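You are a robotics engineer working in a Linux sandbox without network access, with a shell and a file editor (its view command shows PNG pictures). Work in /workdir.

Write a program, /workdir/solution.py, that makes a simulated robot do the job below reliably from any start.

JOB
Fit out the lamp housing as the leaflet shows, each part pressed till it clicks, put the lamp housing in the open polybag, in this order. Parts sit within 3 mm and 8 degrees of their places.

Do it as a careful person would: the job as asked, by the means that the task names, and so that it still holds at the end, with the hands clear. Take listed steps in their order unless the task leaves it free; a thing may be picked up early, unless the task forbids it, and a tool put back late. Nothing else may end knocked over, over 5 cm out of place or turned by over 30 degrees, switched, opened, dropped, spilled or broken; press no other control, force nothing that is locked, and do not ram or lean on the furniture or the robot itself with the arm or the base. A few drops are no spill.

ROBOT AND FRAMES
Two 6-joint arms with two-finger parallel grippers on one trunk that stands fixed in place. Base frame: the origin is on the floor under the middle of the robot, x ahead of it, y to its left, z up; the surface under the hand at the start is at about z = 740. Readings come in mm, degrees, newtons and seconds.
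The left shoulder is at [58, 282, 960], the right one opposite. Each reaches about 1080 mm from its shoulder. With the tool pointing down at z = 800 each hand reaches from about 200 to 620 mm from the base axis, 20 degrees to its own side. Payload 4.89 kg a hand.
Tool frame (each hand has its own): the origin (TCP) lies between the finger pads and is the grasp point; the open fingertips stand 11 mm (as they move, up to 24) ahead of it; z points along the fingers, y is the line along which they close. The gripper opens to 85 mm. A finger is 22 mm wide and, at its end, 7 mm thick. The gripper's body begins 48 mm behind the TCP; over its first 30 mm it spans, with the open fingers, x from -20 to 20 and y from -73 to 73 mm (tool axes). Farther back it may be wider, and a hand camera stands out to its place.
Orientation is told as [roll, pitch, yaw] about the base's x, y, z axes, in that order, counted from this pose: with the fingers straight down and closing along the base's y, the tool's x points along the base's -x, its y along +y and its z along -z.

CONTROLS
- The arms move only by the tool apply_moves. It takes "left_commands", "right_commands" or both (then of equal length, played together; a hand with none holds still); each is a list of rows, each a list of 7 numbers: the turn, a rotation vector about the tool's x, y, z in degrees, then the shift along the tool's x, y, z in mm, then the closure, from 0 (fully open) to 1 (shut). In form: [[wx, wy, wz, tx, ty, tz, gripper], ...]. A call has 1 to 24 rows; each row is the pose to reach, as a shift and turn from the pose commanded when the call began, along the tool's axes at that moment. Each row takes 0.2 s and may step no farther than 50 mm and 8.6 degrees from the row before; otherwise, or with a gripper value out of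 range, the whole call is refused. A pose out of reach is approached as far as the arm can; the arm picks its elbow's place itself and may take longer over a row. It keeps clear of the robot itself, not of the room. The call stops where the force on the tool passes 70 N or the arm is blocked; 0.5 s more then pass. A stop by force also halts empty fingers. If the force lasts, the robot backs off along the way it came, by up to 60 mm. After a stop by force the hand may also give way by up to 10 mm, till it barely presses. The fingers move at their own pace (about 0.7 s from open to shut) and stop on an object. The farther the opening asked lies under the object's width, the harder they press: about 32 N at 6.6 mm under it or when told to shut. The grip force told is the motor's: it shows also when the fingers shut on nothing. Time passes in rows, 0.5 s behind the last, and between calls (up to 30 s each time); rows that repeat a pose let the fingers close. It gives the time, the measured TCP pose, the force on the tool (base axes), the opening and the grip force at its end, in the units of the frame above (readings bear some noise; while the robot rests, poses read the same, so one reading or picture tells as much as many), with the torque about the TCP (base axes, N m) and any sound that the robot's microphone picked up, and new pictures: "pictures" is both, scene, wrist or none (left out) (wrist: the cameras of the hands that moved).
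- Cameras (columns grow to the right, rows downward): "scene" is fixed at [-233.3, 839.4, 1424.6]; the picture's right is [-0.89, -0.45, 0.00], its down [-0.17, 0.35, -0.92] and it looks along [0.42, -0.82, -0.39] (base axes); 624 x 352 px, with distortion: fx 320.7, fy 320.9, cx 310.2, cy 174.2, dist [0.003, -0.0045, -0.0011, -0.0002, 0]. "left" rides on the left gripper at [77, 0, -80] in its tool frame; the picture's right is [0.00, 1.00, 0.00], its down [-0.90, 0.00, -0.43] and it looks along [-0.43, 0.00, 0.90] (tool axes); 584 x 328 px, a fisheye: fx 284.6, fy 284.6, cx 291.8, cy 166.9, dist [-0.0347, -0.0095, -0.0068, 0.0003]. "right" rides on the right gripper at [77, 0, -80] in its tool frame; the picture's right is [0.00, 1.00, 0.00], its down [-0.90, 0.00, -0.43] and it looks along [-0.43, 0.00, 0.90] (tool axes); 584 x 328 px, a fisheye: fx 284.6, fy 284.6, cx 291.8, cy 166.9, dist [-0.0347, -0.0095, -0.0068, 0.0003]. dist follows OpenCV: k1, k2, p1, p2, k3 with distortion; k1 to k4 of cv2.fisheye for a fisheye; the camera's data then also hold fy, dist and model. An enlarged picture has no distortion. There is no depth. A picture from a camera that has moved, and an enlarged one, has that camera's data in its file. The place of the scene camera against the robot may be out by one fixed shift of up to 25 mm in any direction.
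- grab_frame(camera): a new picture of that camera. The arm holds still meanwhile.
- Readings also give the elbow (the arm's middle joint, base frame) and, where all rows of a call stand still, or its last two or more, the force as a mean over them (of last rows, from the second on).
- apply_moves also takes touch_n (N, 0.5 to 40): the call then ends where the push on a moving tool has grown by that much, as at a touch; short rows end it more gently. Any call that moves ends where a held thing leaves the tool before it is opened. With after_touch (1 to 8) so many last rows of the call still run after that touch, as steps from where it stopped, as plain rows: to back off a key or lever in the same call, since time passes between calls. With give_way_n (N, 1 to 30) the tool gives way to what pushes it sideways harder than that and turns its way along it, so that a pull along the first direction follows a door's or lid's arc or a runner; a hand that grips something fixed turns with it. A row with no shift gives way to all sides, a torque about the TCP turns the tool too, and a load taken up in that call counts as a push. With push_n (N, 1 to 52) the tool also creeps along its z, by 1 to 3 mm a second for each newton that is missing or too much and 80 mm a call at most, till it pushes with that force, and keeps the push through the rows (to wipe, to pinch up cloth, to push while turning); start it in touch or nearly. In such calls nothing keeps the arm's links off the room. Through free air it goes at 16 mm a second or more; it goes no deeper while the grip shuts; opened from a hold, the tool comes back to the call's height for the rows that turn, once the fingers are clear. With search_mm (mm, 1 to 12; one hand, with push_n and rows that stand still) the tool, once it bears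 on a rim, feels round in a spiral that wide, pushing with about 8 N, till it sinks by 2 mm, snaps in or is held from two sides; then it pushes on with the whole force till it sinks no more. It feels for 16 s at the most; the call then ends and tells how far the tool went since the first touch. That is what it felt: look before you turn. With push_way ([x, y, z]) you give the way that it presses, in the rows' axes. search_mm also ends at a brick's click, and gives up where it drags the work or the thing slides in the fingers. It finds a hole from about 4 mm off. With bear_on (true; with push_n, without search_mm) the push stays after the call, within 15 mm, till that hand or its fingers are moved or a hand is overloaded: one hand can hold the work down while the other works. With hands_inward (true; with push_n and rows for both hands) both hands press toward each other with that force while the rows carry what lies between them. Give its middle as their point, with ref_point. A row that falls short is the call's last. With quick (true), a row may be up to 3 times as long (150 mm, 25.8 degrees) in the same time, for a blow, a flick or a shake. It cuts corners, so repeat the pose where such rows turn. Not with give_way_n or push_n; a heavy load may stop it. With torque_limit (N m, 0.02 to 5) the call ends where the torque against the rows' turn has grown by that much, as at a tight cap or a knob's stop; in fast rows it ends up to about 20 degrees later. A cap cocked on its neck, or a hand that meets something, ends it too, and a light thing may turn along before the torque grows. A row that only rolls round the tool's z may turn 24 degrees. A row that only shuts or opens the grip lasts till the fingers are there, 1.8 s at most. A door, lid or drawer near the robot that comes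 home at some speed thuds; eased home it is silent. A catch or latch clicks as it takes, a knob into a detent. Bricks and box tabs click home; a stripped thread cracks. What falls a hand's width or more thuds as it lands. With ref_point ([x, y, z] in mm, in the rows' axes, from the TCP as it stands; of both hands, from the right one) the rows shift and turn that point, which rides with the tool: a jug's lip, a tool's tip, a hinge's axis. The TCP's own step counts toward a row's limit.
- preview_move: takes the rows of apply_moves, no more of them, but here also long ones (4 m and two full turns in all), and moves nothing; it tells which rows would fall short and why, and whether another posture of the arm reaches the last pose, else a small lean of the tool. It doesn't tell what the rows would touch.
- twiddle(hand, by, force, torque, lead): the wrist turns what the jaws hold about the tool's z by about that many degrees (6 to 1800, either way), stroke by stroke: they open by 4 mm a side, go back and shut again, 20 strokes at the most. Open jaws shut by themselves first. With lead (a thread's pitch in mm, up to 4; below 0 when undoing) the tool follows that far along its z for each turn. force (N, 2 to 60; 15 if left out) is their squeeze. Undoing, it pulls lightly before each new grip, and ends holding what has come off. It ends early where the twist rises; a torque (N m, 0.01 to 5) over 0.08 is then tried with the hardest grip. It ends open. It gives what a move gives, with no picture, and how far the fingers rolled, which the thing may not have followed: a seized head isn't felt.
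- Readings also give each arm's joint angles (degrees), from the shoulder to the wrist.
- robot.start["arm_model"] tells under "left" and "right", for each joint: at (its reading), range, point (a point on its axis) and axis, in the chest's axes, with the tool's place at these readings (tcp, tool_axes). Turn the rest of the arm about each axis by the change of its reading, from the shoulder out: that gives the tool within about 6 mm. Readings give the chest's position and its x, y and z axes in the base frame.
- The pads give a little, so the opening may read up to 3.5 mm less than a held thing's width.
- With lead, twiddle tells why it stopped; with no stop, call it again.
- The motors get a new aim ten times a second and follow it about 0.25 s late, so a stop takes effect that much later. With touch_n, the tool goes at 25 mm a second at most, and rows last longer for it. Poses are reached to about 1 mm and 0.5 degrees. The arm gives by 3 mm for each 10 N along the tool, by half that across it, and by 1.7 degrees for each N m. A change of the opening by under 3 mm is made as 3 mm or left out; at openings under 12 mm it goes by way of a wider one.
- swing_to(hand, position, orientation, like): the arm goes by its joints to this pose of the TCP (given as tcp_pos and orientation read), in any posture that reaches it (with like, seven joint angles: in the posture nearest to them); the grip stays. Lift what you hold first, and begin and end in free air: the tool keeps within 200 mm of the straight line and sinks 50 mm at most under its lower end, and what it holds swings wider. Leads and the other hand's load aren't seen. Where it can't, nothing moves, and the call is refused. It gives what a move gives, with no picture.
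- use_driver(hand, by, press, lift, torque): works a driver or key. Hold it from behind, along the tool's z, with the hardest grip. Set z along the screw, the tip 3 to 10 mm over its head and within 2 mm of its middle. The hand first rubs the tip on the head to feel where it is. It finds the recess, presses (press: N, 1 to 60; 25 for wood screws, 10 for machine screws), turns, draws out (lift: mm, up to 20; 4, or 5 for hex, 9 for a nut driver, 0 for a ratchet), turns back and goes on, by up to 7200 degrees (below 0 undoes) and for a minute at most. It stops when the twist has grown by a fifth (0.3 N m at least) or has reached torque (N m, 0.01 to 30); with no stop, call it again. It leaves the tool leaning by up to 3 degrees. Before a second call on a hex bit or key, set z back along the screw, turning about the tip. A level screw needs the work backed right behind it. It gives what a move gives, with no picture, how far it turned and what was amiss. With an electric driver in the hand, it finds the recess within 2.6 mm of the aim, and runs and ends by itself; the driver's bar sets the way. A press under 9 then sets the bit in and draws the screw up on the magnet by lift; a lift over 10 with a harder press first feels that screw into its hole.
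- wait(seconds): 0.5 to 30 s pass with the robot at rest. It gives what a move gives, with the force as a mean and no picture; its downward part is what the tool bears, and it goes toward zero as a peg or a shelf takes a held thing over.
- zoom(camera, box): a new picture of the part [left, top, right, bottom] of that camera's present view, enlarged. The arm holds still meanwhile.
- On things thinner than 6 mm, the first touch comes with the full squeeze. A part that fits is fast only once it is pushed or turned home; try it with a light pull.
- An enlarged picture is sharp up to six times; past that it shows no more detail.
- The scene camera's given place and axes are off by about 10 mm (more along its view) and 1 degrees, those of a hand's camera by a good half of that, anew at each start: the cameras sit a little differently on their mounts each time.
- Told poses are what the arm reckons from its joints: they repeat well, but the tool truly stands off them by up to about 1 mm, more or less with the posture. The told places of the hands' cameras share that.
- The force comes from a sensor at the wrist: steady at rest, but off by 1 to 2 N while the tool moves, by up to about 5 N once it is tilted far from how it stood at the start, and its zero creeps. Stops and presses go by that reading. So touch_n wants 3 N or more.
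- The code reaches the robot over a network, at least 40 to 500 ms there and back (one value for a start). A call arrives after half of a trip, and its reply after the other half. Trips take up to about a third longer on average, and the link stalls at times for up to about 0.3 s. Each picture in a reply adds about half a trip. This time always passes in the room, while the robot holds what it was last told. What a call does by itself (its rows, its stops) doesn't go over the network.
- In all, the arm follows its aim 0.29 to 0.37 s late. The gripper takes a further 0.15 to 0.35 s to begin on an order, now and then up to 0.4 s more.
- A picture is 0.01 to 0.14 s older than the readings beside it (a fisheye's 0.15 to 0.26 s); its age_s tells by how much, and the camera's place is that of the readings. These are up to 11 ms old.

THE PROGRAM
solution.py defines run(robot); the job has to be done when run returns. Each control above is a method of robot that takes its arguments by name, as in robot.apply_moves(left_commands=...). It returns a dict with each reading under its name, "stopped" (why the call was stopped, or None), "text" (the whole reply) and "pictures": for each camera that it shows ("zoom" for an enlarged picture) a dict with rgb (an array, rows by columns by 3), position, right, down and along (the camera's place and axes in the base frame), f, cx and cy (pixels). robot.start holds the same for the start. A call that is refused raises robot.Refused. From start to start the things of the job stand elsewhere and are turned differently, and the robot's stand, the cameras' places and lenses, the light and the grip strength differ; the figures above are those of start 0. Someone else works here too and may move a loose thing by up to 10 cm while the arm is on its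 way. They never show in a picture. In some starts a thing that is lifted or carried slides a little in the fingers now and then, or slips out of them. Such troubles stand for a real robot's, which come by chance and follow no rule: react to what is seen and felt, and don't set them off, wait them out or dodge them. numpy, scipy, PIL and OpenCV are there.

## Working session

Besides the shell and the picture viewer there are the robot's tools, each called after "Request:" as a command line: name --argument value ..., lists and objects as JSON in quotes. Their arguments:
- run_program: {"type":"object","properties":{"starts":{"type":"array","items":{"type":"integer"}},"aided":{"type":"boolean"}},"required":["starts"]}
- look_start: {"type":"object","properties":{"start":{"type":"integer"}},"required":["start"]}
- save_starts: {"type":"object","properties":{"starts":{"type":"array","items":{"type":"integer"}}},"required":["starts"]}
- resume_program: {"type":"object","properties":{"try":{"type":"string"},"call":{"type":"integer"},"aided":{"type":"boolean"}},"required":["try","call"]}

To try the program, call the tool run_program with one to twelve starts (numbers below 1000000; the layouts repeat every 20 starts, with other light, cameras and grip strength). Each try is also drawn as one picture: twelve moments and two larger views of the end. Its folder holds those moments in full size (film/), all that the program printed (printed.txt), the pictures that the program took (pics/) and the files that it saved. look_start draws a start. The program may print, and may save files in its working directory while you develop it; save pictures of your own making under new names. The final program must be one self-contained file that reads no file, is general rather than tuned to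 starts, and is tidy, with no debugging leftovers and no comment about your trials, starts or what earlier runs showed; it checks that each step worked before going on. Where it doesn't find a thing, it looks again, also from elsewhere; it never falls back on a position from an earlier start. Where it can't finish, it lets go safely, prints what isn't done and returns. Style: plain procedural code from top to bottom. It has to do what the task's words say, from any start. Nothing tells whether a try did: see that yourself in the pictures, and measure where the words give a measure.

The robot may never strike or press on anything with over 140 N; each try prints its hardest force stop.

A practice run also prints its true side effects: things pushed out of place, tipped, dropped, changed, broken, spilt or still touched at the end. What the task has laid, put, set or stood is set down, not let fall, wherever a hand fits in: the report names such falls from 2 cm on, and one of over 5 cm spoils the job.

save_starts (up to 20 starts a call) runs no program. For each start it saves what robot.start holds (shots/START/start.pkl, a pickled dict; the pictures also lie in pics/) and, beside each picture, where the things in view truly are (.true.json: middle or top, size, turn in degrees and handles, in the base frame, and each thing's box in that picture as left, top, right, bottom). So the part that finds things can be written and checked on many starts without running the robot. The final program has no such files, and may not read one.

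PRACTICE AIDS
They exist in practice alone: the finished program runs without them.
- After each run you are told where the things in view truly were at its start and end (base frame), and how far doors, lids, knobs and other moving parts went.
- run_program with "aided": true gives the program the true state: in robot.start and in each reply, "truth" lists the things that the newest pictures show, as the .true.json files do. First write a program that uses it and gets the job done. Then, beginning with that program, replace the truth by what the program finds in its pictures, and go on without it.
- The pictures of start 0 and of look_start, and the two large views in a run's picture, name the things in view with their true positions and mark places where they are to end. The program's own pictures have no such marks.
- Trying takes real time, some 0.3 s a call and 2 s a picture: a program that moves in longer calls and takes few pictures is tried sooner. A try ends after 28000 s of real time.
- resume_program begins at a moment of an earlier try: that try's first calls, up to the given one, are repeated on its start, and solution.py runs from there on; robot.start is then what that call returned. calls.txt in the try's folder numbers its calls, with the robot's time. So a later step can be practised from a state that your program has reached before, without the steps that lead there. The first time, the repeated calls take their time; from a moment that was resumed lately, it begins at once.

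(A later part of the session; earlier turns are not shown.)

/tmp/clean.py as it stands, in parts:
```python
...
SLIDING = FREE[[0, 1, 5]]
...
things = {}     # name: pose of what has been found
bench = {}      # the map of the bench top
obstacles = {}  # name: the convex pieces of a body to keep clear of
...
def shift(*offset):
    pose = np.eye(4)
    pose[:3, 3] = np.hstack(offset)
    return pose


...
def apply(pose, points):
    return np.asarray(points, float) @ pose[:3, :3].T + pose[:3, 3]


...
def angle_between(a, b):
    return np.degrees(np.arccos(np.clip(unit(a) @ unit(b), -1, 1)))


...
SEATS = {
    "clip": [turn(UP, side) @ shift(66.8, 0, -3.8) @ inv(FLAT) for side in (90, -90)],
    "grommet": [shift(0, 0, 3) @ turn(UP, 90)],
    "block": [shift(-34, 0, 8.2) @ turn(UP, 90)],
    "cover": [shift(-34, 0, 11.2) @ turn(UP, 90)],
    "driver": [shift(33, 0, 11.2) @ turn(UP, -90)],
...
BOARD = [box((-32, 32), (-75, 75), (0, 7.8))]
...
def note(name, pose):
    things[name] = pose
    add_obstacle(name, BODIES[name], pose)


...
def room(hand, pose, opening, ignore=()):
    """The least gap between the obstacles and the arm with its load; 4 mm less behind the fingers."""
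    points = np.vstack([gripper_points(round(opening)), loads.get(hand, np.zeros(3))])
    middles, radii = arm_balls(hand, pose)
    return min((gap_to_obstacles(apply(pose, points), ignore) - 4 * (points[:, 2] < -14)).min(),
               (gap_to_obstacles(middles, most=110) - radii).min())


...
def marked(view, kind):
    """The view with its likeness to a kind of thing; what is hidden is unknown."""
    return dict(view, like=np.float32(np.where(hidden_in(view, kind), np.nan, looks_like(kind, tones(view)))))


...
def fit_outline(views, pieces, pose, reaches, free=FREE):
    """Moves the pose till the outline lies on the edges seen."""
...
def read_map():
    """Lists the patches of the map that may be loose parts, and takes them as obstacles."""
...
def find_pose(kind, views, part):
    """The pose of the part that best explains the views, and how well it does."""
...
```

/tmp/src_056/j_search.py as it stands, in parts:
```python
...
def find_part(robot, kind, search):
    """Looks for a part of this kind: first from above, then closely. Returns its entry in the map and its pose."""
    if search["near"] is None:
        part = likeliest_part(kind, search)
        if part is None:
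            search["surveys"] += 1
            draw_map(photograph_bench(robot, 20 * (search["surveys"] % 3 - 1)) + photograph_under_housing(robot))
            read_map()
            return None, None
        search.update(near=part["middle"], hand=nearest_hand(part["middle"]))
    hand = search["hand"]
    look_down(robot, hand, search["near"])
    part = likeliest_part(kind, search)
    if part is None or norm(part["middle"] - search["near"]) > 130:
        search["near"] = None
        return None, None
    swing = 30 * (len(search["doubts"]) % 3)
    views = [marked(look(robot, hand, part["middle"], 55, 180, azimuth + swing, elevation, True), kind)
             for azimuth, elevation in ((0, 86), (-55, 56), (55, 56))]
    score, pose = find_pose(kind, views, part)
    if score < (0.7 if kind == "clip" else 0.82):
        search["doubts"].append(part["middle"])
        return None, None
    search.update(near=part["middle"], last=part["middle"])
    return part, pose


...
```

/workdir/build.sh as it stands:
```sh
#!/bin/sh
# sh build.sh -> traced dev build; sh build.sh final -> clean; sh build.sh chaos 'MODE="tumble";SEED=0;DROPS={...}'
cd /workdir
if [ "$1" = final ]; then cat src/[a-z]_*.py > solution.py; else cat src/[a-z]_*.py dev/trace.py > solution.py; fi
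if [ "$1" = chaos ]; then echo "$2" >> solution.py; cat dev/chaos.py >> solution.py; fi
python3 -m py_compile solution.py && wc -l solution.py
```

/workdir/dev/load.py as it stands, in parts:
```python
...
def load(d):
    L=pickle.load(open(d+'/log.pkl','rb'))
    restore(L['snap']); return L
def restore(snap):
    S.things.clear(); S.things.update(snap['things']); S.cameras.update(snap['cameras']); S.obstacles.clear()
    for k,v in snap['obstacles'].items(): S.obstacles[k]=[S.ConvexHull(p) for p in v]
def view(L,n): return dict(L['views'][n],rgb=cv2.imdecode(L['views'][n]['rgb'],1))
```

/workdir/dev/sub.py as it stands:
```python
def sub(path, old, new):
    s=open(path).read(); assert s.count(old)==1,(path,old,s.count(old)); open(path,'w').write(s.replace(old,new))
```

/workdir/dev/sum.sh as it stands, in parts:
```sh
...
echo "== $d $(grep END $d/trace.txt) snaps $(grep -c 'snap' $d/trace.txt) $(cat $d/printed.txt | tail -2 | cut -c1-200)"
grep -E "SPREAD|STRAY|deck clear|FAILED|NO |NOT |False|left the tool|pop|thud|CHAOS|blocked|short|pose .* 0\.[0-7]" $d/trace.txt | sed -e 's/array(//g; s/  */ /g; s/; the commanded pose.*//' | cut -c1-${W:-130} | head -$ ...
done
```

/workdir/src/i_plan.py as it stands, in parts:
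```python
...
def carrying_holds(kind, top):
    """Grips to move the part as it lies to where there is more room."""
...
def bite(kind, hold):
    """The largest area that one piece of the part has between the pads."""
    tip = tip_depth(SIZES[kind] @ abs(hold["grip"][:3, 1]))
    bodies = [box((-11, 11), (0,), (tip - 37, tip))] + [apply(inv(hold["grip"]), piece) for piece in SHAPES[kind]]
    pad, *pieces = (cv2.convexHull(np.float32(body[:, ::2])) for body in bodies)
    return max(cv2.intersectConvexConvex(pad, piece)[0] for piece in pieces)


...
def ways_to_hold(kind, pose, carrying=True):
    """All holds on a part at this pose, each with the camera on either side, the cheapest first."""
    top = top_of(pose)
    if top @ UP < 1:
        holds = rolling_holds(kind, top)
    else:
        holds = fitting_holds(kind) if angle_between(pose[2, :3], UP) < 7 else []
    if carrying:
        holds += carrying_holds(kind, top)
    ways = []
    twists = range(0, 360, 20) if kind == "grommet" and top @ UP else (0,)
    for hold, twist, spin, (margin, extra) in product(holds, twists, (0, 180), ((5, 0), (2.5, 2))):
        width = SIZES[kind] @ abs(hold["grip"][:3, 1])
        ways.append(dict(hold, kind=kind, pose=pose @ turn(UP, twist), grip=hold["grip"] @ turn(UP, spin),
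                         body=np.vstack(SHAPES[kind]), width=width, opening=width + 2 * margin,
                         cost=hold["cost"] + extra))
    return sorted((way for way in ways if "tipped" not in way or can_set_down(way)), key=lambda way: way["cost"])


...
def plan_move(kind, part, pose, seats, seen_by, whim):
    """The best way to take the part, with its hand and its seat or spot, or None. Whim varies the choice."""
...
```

```bash
cd /workdir; python3 - <<'E'
import sys; sys.path.insert(0,'dev')
from sub import sub
sub('src/i_plan.py','''        holds += carrying_holds(kind, top)
    ways = []
''','''        holds += carrying_holds(kind, top)
    holds, ways = [hold for hold in holds if bite(kind, hold) > 8], []
''')
sub('src/j_search.py','''    score, pose = find_pose(kind, views, part)
''','''    if (abs(apply(inv(things["rack"]), part["middle"])) < (57, 100, 50)).all():
        rack_views = [marked(view, "rack") for view in views]
        note("rack", fit_outline(rack_views, BOARD, things["rack"], (2, 1.5, 1, 1), SLIDING))
    score, pose = find_pose(kind, views, part)
''')
E
cat > dev/t65.py <<'E'
# replan all logged clip poses near the rack or on their backs, with the refitted rack
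import sys; sys.path.insert(0,'/workdir/dev')
from load import *
from numpy.linalg import inv
for f in sorted(glob.glob('/workdir/runs/05[156]_start*')):
    L=pickle.load(open(f+'/log.pkl','rb')); seen=[]
    for _,kind,ns,part,sc,P,snap in [e for e in L['events'] if e[0]=='pose']:
        restore(snap); R=S.things['rack']; at=S.apply(inv(R),part['middle'])
        near=(abs(at)<(57,100,50)).all()
        if not near or any(np.linalg.norm(at-s)<2 for s in seen): continue
        seen.append(at)
        S.bench.update({k:(np.float32(v) if k in('tones','quality') else v) for k,v in L['bench'].items()}); keep=dict(S.obstacles); S.bench.pop('parts',None); S.read_map()
        S.obstacles.clear(); S.obstacles.update(keep)
        vs=[S.marked(view(L,n),'rack') for n in ns]
        S.note('rack',S.fit_outline(vs,S.BOARD,R,(2,1.5,1,1),S.SLIDING))
        w=S.plan_move(kind,part,P,dict(enumerate(S.SEATS[kind])),'left',0)
        if w is None: print(f[-12:],kind,at[:2].round(),P[2,:3],'NONE'); continue
        T=w['pose']@w['grip']
        print(f[-12:],kind,at[:2].round(),P[2,:3],'cost %.1f tilt %.0f open %.0f+%.0f bite %.0f'%(w['cost'],S.angle_between(T[:3,2],-S.UP),w['width'],w['opening']-w['width'],S.bite(kind,w)),'room %.1f %.1f'%tuple(S.room(w['hand'],S.shift(0,0,h)@T,w['opening'],[part['name']]) for h in (0,4)),flush=True)
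E
time python3 dev/t65.py
```

```text
051_start170 clip [-35.  70.] [ 0.2 -0.1  1. ] cost 12.5 tilt 15 open 14+10 bite 49 room 0.5 3.8
051_start171 clip [-48.  48.] [-0.2  0.  -1. ] cost 17.8 tilt 14 open 14+5 bite 21 room 0.4 1.3
051_start172 clip [-11.  21.] [0. 0. 1.] cost 2.0 tilt 24 open 14+5 bite 28 room 0.9 3.3
051_start174 clip [-18.  97.] [-0.2  0.  -1. ] cost 13.5 tilt 14 open 14+10 bite 18 room 1.5 3.6
051_start175 clip [-29.   4.] [-0.  1.  0.] cost 4.0 tilt 0 open 39+10 bite 52 room 2.7 6.7
051_start177 clip [-20. -25.] [-0.2 -0.1 -1. ] cost 16.3 tilt 16 open 14+10 bite 11 room 2.7 6.7
051_start177 clip [  9. -97.] [-0.1  0.   1. ] cost 13.5 tilt 18 open 14+10 bite 30 room 1.8 4.3
051_start178 clip [-14.  98.] [-0.1 -0.2 -1. ] cost 16.0 tilt 14 open 14+10 bite 22 room 0.6 4.6
051_start178 clip [-5. 97.] [ 0.  0. -1.] cost 4.0 tilt 64 open 14+10 bite 12 room 1.5 5.5
051_start180 clip [25. 95.] [ 0.  0. -1.] cost 5.3 tilt 42 open 14+10 bite 21 room 1.5 4.8
055_start182 clip [-48. -64.] [-0.  1. -0.] cost 4.0 tilt 0 open 39+10 bite 52 room 2.5 6.5
055_start183 clip [-8. 64.] [-0.  1.  0.] cost 4.0 tilt 0 open 39+10 bite 52 room 2.7 6.7
055_start183 clip [48. 72.] [-0.2 -0.  -1. ] cost 16.3 tilt 14 open 14+10 bite 17 room 1.7 5.2
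055_start184 clip [11. 18.] [-0.  1.  0.] cost 4.0 tilt 0 open 39+10 bite 52 room 0.5 4.5
055_start189 clip [ 3. 97.] [ 0.  0. -1.] cost 4.0 tilt 64 open 14+10 bite 12 room 1.5 5.5
055_start190 clip [-36.  69.] [ 0.2 -0.1  1. ] cost 12.5 tilt 16 open 14+10 bite 49 room 1.0 4.2
055_start191 clip [-47.  50.] [-0.2  0.  -1. ] cost 17.8 tilt 14 open 14+5 bite 21 room 0.4 1.2
055_start191 clip [-41.  51.] [-0.2  0.  -1. ] NONE
056_start194 block [ 55. -99.] [-0.  0.  1.] cost 0.0 tilt 0 open 30+10 bite 179 room 6.3 7.1
056_start195 clip [-29.   4.] [0. 1. 0.] cost 4.0 tilt 0 open 39+10 bite 52 room 2.7 6.7
056_start197 clip [-20. -24.] [-0.2 -0.1 -1. ] cost 16.3 tilt 16 open 14+10 bite 11 room 2.5 6.5
056_start197 clip [-25. -32.] [-0.2 -0.1 -1. ] cost 15.8 tilt 16 open 14+10 bite 21 room 0.7 4.7
056_start197 clip [-25. -36.] [-0.2 -0.  -1. ] cost 13.4 tilt 9 open 39+10 bite 57 room 2.7 4.7
056_start198 clip [-11. 100.] [-0.2 -0.  -1. ] cost 4.0 tilt 50 open 14+10 bite 12 room 1.6 5.6
056_start200 clip [27. 94.] [ 0.  0. -1.] cost 5.3 tilt 42 open 14+10 bite 21 room 1.5 4.6
056_start202 clip [-47. -64.] [-0.  1. -0.] cost 4.0 tilt 0 open 39+10 bite 52 room 2.5 6.5
056_start203 clip [-11.  71.] [-0.  1.  0.] cost 4.0 tilt 0 open 39+10 bite 52 room 2.7 6.7
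056_start204 clip [10. 19.] [ 0.  1. -0.] cost 4.0 tilt 0 open 39+10 bite 52 room 0.5 4.5
real	0m23.567s
user	0m22.012s
sys	0m1.386s
```

```bash
cd /workdir; sh build.sh
```

```text
1799 solution.py
```

Request:
run_program --starts '[206,207,208,209,210,211,212,213,214,215,216,217]'

```text
start 206: the program ran to its end; ended at 830 s after 436 calls; force stops 0; side effects: none; picture: runs/057_start206/film.png
truly, at the start (base frame, mm): spring clip middle [766.0, 134.0, 747.0], turned -88.0 degrees; cable grommet middle [531.0, 83.0, 749.0], turned -95.0 degrees; terminal block middle [757.0, 91.0, 748.0], turned 8.0 degrees; terminal cover middle [707.0, 327.0, 751.0], turned 157.0 degrees; lamp driver middle [557.0, 6.0, 751.0], turned -55.0 degrees; lamp housing middle [712.0, -50.0, 802.0], turned -90.0 degrees; open polybag middle [712.0, -340.0, 779.0]
truly, at the end (base frame, mm): spring clip middle [709.0, -415.0, 765.0], turned -90.0 degrees; spring clip middle [709.0, -261.0, 765.0], turned 91.0 degrees; cable grommet middle [709.0, -338.0, 783.0], turned -59.0 degrees; terminal block middle [675.0, -338.0, 789.0], turned -90.0 degrees; terminal cover middle [675.0, -338.0, 792.0], turned -90.0 degrees; lamp driver middle [742.0, -338.0, 792.0], turned -90.0 degrees; lamp housing middle [709.0, -338.0, 772.0], turned -90.0 degrees; open polybag middle [712.0, -340.0, 778.0]

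start 207: the program ran to its end; ended at 999 s after 498 calls; force stops 0; side effects: none; picture: runs/057_start207/film.png
truly, at the start (base frame, mm): spring clip middle [677.0, 436.0, 747.0], turned -104.0 degrees; spring clip middle [781.0, 193.0, 747.0], turned 69.0 degrees; cable grommet middle [769.0, 236.0, 749.0], turned 3.0 degrees; terminal block middle [584.0, 34.0, 748.0], turned -179.0 degrees; terminal cover middle [747.0, 372.0, 751.0], turned 93.0 degrees; lamp driver middle [837.0, 92.0, 751.0], turned 91.0 degrees; lamp housing middle [712.0, 50.0, 802.0], turned -90.0 degrees; open polybag middle [712.0, -240.0, 779.0]
truly, at the end (base frame, mm): spring clip middle [720.0, -313.0, 765.0], turned -90.0 degrees; spring clip middle [720.0, -159.0, 765.0], turned 90.0 degrees; cable grommet middle [720.0, -236.0, 783.0], turned 74.0 degrees; terminal block middle [686.0, -237.0, 789.0], turned 90.0 degrees; terminal cover middle [686.0, -237.0, 792.0], turned 90.0 degrees; lamp driver middle [753.0, -236.0, 792.0], turned -90.0 degrees; lamp housing middle [720.0, -236.0, 772.0], turned -90.0 degrees; open polybag middle [712.0, -240.0, 778.0]

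start 208: the program ran to its end; ended at 655 s after 337 calls; force stops 0; side effects: none; picture: runs/057_start208/film.png
truly, at the start (base frame, mm): spring clip middle [498.0, 319.0, 747.0], turned 147.0 degrees; spring clip middle [669.0, 187.0, 747.0], turned 70.0 degrees; cable grommet middle [582.0, 258.0, 749.0], turned 36.0 degrees; terminal block middle [713.0, 238.0, 748.0], turned -12.0 degrees; terminal cover middle [831.0, 290.0, 751.0], turned 52.0 degrees; lamp driver middle [487.0, 36.0, 751.0], turned 77.0 degrees; lamp housing middle [612.0, -50.0, 802.0], turned -90.0 degrees; open polybag middle [612.0, -340.0, 779.0]
truly, at the end (base frame, mm): spring clip middle [615.0, -414.0, 765.0], turned -91.0 degrees; spring clip middle [615.0, -260.0, 765.0], turned 90.0 degrees; cable grommet middle [615.0, -337.0, 783.0], turned -169.0 degrees; terminal block middle [581.0, -337.0, 789.0], turned -90.0 degrees; terminal cover middle [581.0, -337.0, 792.0], turned 90.0 degrees; lamp driver middle [648.0, -337.0, 792.0], turned -90.0 degrees; lamp housing middle [615.0, -337.0, 772.0], turned -90.0 degrees; open polybag middle [612.0, -340.0, 778.0]

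start 209: the program ran to its end; ended at 628 s after 336 calls; force stops 0; side effects: none; picture: runs/057_start209/film.png
truly, at the start (base frame, mm): spring clip middle [719.0, 360.0, 747.0], turned -45.0 degrees; spring clip middle [614.0, 388.0, 747.0], turned -87.0 degrees; cable grommet middle [842.0, 223.0, 749.0], turned -176.0 degrees; terminal block middle [803.0, 171.0, 748.0], turned -21.0 degrees; terminal cover middle [536.0, 271.0, 751.0], turned -57.0 degrees; lamp driver middle [651.0, 186.0, 751.0], turned 39.0 degrees; lamp housing middle [712.0, 50.0, 802.0], turned -90.0 degrees; open polybag middle [712.0, -240.0, 779.0]
truly, at the end (base frame, mm): spring clip middle [717.0, -160.0, 765.0], turned 91.0 degrees; spring clip middle [717.0, -314.0, 765.0], turned -90.0 degrees; cable grommet middle [717.0, -237.0, 783.0], turned -140.0 degrees; terminal block middle [683.0, -237.0, 789.0], turned -90.0 degrees; terminal cover middle [683.0, -237.0, 792.0], turned -90.0 degrees; lamp driver middle [750.0, -237.0, 792.0], turned -90.0 degrees; lamp housing middle [717.0, -237.0, 772.0], turned -90.0 degrees; open polybag middle [712.0, -240.0, 778.0]

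start 210: the program ran to its end; ended at 690 s after 377 calls; force stops 0; side effects: none; picture: runs/057_start210/film.png
truly, at the start (base frame, mm): spring clip middle [857.0, 65.0, 747.0], turned -165.0 degrees; spring clip middle [572.0, 307.0, 748.0], turned 36.0 degrees; cable grommet middle [773.0, 322.0, 749.0], turned 28.0 degrees; terminal block middle [656.0, 363.0, 748.0], turned -87.0 degrees; terminal cover middle [766.0, 184.0, 751.0], turned -106.0 degrees; lamp driver middle [557.0, 103.0, 751.0], turned 78.0 degrees; lamp housing middle [712.0, 0.0, 802.0], turned -90.0 degrees; open polybag middle [712.0, -290.0, 779.0]
truly, at the end (base frame, mm): spring clip middle [710.0, -364.0, 765.0], turned -89.0 degrees; spring clip middle [710.0, -210.0, 765.0], turned 90.0 degrees; cable grommet middle [710.0, -287.0, 783.0], turned -172.0 degrees; terminal block middle [676.0, -287.0, 789.0], turned -91.0 degrees; terminal cover middle [676.0, -287.0, 792.0], turned -90.0 degrees; lamp driver middle [743.0, -287.0, 792.0], turned -90.0 degrees; lamp housing middle [710.0, -287.0, 772.0], turned -90.0 degrees; open polybag middle [712.0, -290.0, 778.0]

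start 211: the program ran to its end; ended at 736 s after 350 calls; force stops 0; side effects: none; picture: runs/057_start211/film.png
truly, at the start (base frame, mm): spring clip middle [711.0, 401.0, 747.0], turned 14.0 degrees; spring clip middle [563.0, 389.0, 743.0], turned -83.0 degrees; cable grommet middle [747.0, 320.0, 749.0], turned 126.0 degrees; terminal block middle [544.0, 448.0, 748.0], turned 152.0 degrees; terminal cover middle [724.0, 259.0, 751.0], turned -166.0 degrees; lamp driver middle [763.0, 523.0, 751.0], turned -27.0 degrees; lamp housing middle [712.0, 100.0, 802.0], turned -90.0 degrees; open polybag middle [712.0, -190.0, 779.0]
truly, at the end (base frame, mm): spring clip middle [717.0, -263.0, 765.0], turned -90.0 degrees; spring clip middle [717.0, -109.0, 765.0], turned 89.0 degrees; cable grommet middle [717.0, -186.0, 783.0], turned -4.0 degrees; terminal block middle [683.0, -186.0, 789.0], turned -90.0 degrees; terminal cover middle [683.0, -186.0, 792.0], turned -90.0 degrees; lamp driver middle [750.0, -186.0, 792.0], turned -90.0 degrees; lamp housing middle [717.0, -186.0, 772.0], turned -90.0 degrees; open polybag middle [712.0, -190.0, 778.0]

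start 212: the program ran to its end; ended at 731 s after 396 calls; force stops 0; side effects: none; picture: runs/057_start212/film.png
truly, at the start (base frame, mm): spring clip middle [716.0, 443.0, 747.0], turned -87.0 degrees; spring clip middle [374.0, 306.0, 747.0], turned 178.0 degrees; cable grommet middle [554.0, 214.0, 749.0], turned 139.0 degrees; terminal block middle [636.0, 207.0, 748.0], turned 136.0 degrees; terminal cover middle [617.0, 313.0, 751.0], turned -146.0 degrees; lamp driver middle [558.0, 463.0, 751.0], turned 95.0 degrees; lamp housing middle [562.0, 50.0, 802.0], turned -90.0 degrees; open polybag middle [562.0, -240.0, 779.0]
truly, at the end (base frame, mm): spring clip middle [561.0, -160.0, 765.0], turned 90.0 degrees; spring clip middle [560.0, -314.0, 765.0], turned -90.0 degrees; cable grommet middle [561.0, -237.0, 783.0], turned -153.0 degrees; terminal block middle [527.0, -237.0, 789.0], turned 90.0 degrees; terminal cover middle [527.0, -237.0, 792.0], turned -90.0 degrees; lamp driver middle [594.0, -237.0, 792.0], turned -91.0 degrees; lamp housing middle [561.0, -237.0, 772.0], turned -90.0 degrees; open polybag middle [562.0, -240.0, 778.0]

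start 213: the program ran to its end; ended at 932 s after 376 calls; force stops 0; side effects: none; picture: runs/057_start213/film.png
truly, at the start (base frame, mm): spring clip middle [612.0, 384.0, 747.0], turned -113.0 degrees; spring clip middle [642.0, 210.0, 747.0], turned -16.0 degrees; cable grommet middle [433.0, 214.0, 749.0], turned -65.0 degrees; terminal block middle [499.0, 13.0, 748.0], turned -40.0 degrees; terminal cover middle [629.0, 318.0, 751.0], turned 102.0 degrees; lamp driver middle [724.0, 199.0, 751.0], turned -161.0 degrees; lamp housing middle [612.0, 50.0, 802.0], turned -90.0 degrees; open polybag middle [612.0, -240.0, 779.0]
truly, at the end (base frame, mm): spring clip middle [614.0, -314.0, 765.0], turned -89.0 degrees; spring clip middle [614.0, -160.0, 765.0], turned 90.0 degrees; cable grommet middle [614.0, -237.0, 783.0], turned 32.0 degrees; terminal block middle [580.0, -237.0, 789.0], turned 90.0 degrees; terminal cover middle [580.0, -237.0, 792.0], turned 90.0 degrees; lamp driver middle [647.0, -237.0, 792.0], turned -90.0 degrees; lamp housing middle [614.0, -237.0, 772.0], turned -90.0 degrees; open polybag middle [612.0, -240.0, 778.0]

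start 214: the program ran to its end; ended at 714 s after 358 calls; force stops 0; side effects: none; picture: runs/057_start214/film.png
truly, at the start (base frame, mm): spring clip middle [865.0, 58.0, 747.0], turned -43.0 degrees; spring clip middle [539.0, 235.0, 745.0], turned 131.0 degrees; cable grommet middle [892.0, 158.0, 749.0], turned 9.0 degrees; terminal block middle [615.0, 39.0, 748.0], turned -36.0 degrees; terminal cover middle [677.0, 85.0, 751.0], turned 143.0 degrees; lamp driver middle [755.0, 142.0, 751.0], turned -76.0 degrees; lamp housing middle [662.0, -100.0, 802.0], turned -90.0 degrees; open polybag middle [662.0, -390.0, 779.0]
truly, at the end (base frame, mm): spring clip middle [661.0, -310.0, 765.0], turned 89.0 degrees; spring clip middle [660.0, -464.0, 765.0], turned -89.0 degrees; cable grommet middle [660.0, -387.0, 783.0], turned 107.0 degrees; terminal block middle [626.0, -387.0, 789.0], turned 90.0 degrees; terminal cover middle [626.0, -387.0, 792.0], turned -90.0 degrees; lamp driver middle [693.0, -387.0, 792.0], turned -90.0 degrees; lamp housing middle [660.0, -387.0, 772.0], turned -90.0 degrees; open polybag middle [662.0, -390.0, 778.0]

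start 215: the program ran to its end; ended at 850 s after 409 calls; force stops 0; side effects: none; picture: runs/057_start215/film.png
truly, at the start (base frame, mm): spring clip middle [581.0, 343.0, 755.0], turned 159.0 degrees; spring clip middle [568.0, 505.0, 747.0], turned 0.0 degrees; terminal block middle [839.0, 417.0, 748.0], turned -173.0 degrees; terminal cover middle [716.0, 464.0, 751.0], turned 124.0 degrees; lamp driver middle [847.0, 8.0, 751.0], turned 84.0 degrees; lamp housing middle [712.0, 100.0, 802.0], turned -90.0 degrees; open polybag middle [712.0, -190.0, 779.0]
truly, at the end (base frame, mm): spring clip middle [717.0, -264.0, 765.0], turned -90.0 degrees; spring clip middle [718.0, -109.0, 765.0], turned 90.0 degrees; cable grommet middle [717.0, -186.0, 783.0], turned -102.0 degrees; terminal block middle [683.0, -186.0, 789.0], turned -90.0 degrees; terminal cover middle [683.0, -186.0, 792.0], turned 90.0 degrees; lamp driver middle [750.0, -187.0, 792.0], turned -90.0 degrees; lamp housing middle [717.0, -186.0, 772.0], turned -90.0 degrees; open polybag middle [712.0, -190.0, 778.0]

start 216: the program ran to its end; ended at 778 s after 425 calls; force stops 0; side effects: none; picture: runs/057_start216/film.png
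truly, at the start (base frame, mm): spring clip middle [639.0, 313.0, 747.0], turned -18.0 degrees; spring clip middle [678.0, 257.0, 747.0], turned -157.0 degrees; cable grommet middle [640.0, 106.0, 749.0], turned -129.0 degrees; terminal block middle [521.0, 71.0, 748.0], turned 137.0 degrees; terminal cover middle [779.0, 365.0, 751.0], turned 121.0 degrees; lamp driver middle [699.0, 405.0, 751.0], turned -157.0 degrees; lamp housing middle [662.0, -50.0, 802.0], turned -90.0 degrees; open polybag middle [662.0, -340.0, 779.0]
truly, at the end (base frame, mm): spring clip middle [660.0, -415.0, 765.0], turned -90.0 degrees; spring clip middle [661.0, -261.0, 765.0], turned 89.0 degrees; cable grommet middle [661.0, -338.0, 783.0], turned 39.0 degrees; terminal block middle [627.0, -338.0, 789.0], turned 90.0 degrees; terminal cover middle [627.0, -338.0, 792.0], turned 90.0 degrees; lamp driver middle [694.0, -338.0, 792.0], turned -91.0 degrees; lamp housing middle [661.0, -338.0, 772.0], turned -90.0 degrees; open polybag middle [662.0, -340.0, 778.0]

start 217: the program ran to its end; ended at 816 s after 432 calls; force stops 0; side effects: none; picture: runs/057_start217/film.png
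truly, at the start (base frame, mm): spring clip middle [490.0, 112.0, 751.0], turned 126.0 degrees; spring clip middle [759.0, 174.0, 747.0], turned -47.0 degrees; cable grommet middle [452.0, -125.0, 749.0], turned 59.0 degrees; terminal block middle [671.0, 155.0, 748.0], turned -112.0 degrees; terminal cover middle [793.0, 291.0, 751.0], turned 4.0 degrees; lamp driver middle [697.0, 67.0, 751.0], turned -32.0 degrees; lamp housing middle [612.0, -100.0, 802.0], turned -90.0 degrees; open polybag middle [612.0, -390.0, 779.0]
truly, at the end (base frame, mm): spring clip middle [610.0, -462.0, 765.0], turned -91.0 degrees; spring clip middle [610.0, -308.0, 765.0], turned 89.0 degrees; cable grommet middle [610.0, -385.0, 783.0], turned 68.0 degrees; terminal block middle [576.0, -385.0, 789.0], turned -90.0 degrees; terminal cover middle [576.0, -385.0, 792.0], turned 90.0 degrees; lamp driver middle [643.0, -385.0, 792.0], turned -90.0 degrees; lamp housing middle [610.0, -385.0, 772.0], turned -90.0 degrees; open polybag middle [612.0, -390.0, 778.0]
```

```bash
cd /workdir; python3 dev/t42.py 57 2>&1 | cut -c1-260
```

```text
057:206 slip:clip(r207,z63,t3)
057:207 moved:clip slip:clip(r251,z65,t3) slip:clip(r235,z63,t3) slip:clip(r321,z70,t3)
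057:208
057:209
057:210 takefail:block
057:211 NO PLAN SPREAD
057:212 slip:driver(r6,z162,t10) NO VIEWPOINT
057:213 takefail:block
057:214 moved:cover
057:215
057:216
057:217 slip:clip(r217,z115,t3) slip:clip(r233,z50,t35) slip:clip(r229,z39,t39) slip:clip(r227,z58,t78) slip:clip(r231,z39,t37)
```

View /workdir/runs/057_start217/film.png

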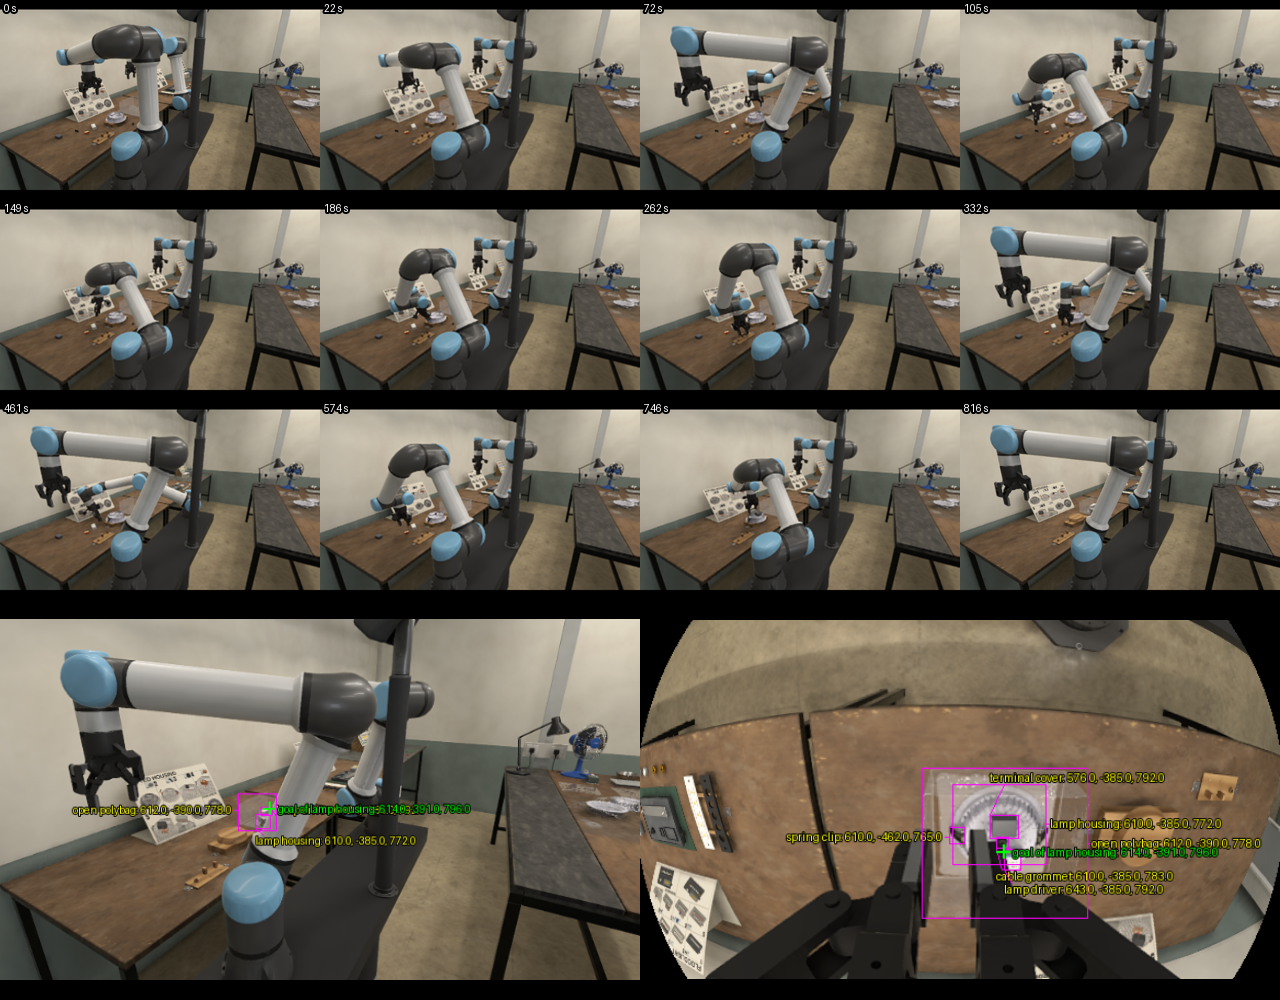

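```bash
cd /workdir; for s in 210 213; do echo == $s; grep -n -A9 -m1 "pose block" runs/057_start$s/trace.txt | sed -e 's/array(//g; s/  */ /g' | cut -c1-200; done; echo == 212; grep -B6 -A8 -m1 "NO VIEW" runs/057_start212/trace.txt | sed -e 's/array(//g; s/  */ /g' | cut -c1-200; echo; grep -E "RISK|END" runs/057_start213/trace.txt | cut -c1-200
```

```text
== 210
33: 400.9 pose block left 0.96 ([656.2, 363.2, 748. ]), [ 0., 0., 100.]), 93) views [48, 49, 50] call 210
34- 400.9 plan left cost 0.0 close x tilt 0 open +10 SEAT 0
35- 418.0 TAKE FAILED o 40.1 grip N 0.1 missed [0. 0. 0.] call 219
36- 421.4 housing True [ 0.8 -0.7] 0.1 views [52, 53]
37- 423.6 deck clear view 54
38- 437.9 pose block left 0.98 ([668.7, 447.3, 748. ]), [ 0., 0., 100.]), 89) views [56, 57, 58] call 232
39- 437.9 plan left cost 0.5 close x tilt 0 open +10 SEAT 0
40- 453.3 take o 30.0 grip N 39.0 missed [0.4 0. 0.3] call 240
41- 458.7 housing True [0.2 0.6] 0.0 views [60]
42- 472.6 lower [ 0.3 -0.1 1.2] 7N
== 213
33: 495.4 pose block left 0.98 ([500. , 12.1, 748. ]), [ 0., 0., 100.]), 140) views [47, 48, 49] call 200
34- 495.4 plan left cost 0.0 close x tilt 0 open +10 SEAT 0
35- 518.4 TAKE FAILED o 40.0 grip N 0.1 missed [0. 0. 0.] call 209
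36- 524.2 housing True [-0.4 -0.5] -0.0 views [51, 52]
37- 527.5 deck clear view 53
38- 545.2 pose block left 0.98 ([518.5, 73.3, 748. ]), [ 0., 0., 100.]), 140) views [55, 56, 57] call 222
39- 545.2 plan left cost 15.6 close y tilt 25 open +10 roll 0 to [622. 230.] next left
40- 568.2 take o 20.0 grip N 36.4 missed [-0.5 0. 0. ] call 230
41- 580.2 lower [ 0.5 -0.5 -0.2] F [-0.2, 0.7, 0.4] touch
42- 602.4 pose block left 0.97 ([622.2, 228.8, 748. ]), [ -0., 0., 100.]), -39) views [60, 61, 62] call 243
== 212
 547.9 lower [-0.4 -0.1 12.5] -0N
 549.8 SEAT FAILED
 553.4 housing True [ 0.5 -0.1] -0.1 views [67]
 560.4 deck clear view 68
 562.6 housing True [-0.2 0.3] 0.1 views [70]
 565.0 deck clear view 71
 594.6 NO VIEWPOINT ('left', [635. , 49.6, 747. ]), 220, 0, 56, True)
 597.1 housing True [ 0.1 -0. ] -0.0 views [81]
 600.9 deck clear view 82
 613.7 pose driver left 0.98 ([454.9, 138.3, 751. ]), [ 0., 0., 100.]), 76) views [84, 85, 86] call 340
 613.7 plan left cost 0.5 close x tilt 0 open +10 SEAT 0
 629.3 take o 66.0 grip N 29.5 missed [0. 0. 0.2] call 348
 644.6 housing True [-0.4 -0. ] -0.0 views [88, 89]
 663.8 lower [ 0.3 -0. 1.2] 7N
 668.2 ! left [596. 49.8 835.3] F [-3.9, 1.8, 18.4] o 66.0 ['heard: snap']

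 931.9 END cpu 56 calls 376
```

```bash
cd /workdir; cat src/[a-z]_*.py > /tmp/clean.py; awk 'length>120{print FILENAME": "FNR}' /tmp/clean.py; python3 -m pyflakes /tmp/clean.py 2>&1 | head; python3 - <<'E'
import ast,re,collections
s=open('/tmp/clean.py').read(); t=ast.parse(s)
uses=collections.Counter(n.id for n in ast.walk(t) if isinstance(n,ast.Name) and isinstance(n.ctx,ast.Load))
names=[n.name for n in t.body if isinstance(n,ast.FunctionDef)]+[x.id for n in t.body if isinstance(n,ast.Assign) for tg in n.targets for x in ast.walk(tg) if isinstance(x,ast.Name)]
print('unused',[n for n in names if not uses[n]]); print('dups',[n for n,c in collections.Counter(names).items() if c>1])
for f in ast.walk(t):
    if isinstance(f,ast.FunctionDef):
        loads={n.id for n in ast.walk(f) if isinstance(n,ast.Name) and isinstance(n.ctx,ast.Load)}
        st={n.id for n in ast.walk(f) if isinstance(n,ast.Name) and isinstance(n.ctx,ast.Store)}|{a.arg for a in f.args.args}
        u=[x for x in st-loads if x!='_']
        if u: print(f.name,u)
        sh=[x for x in st if x in names]
        if sh: print('shadow',f.name,sh)
print(re.findall(r'(?i).*\b(?:start \d|trial|debug|todo|earlier run)\b.*',s))
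E
```

```text
python3.13: No module named pyflakes
unused ['run']
dups []
[]
```

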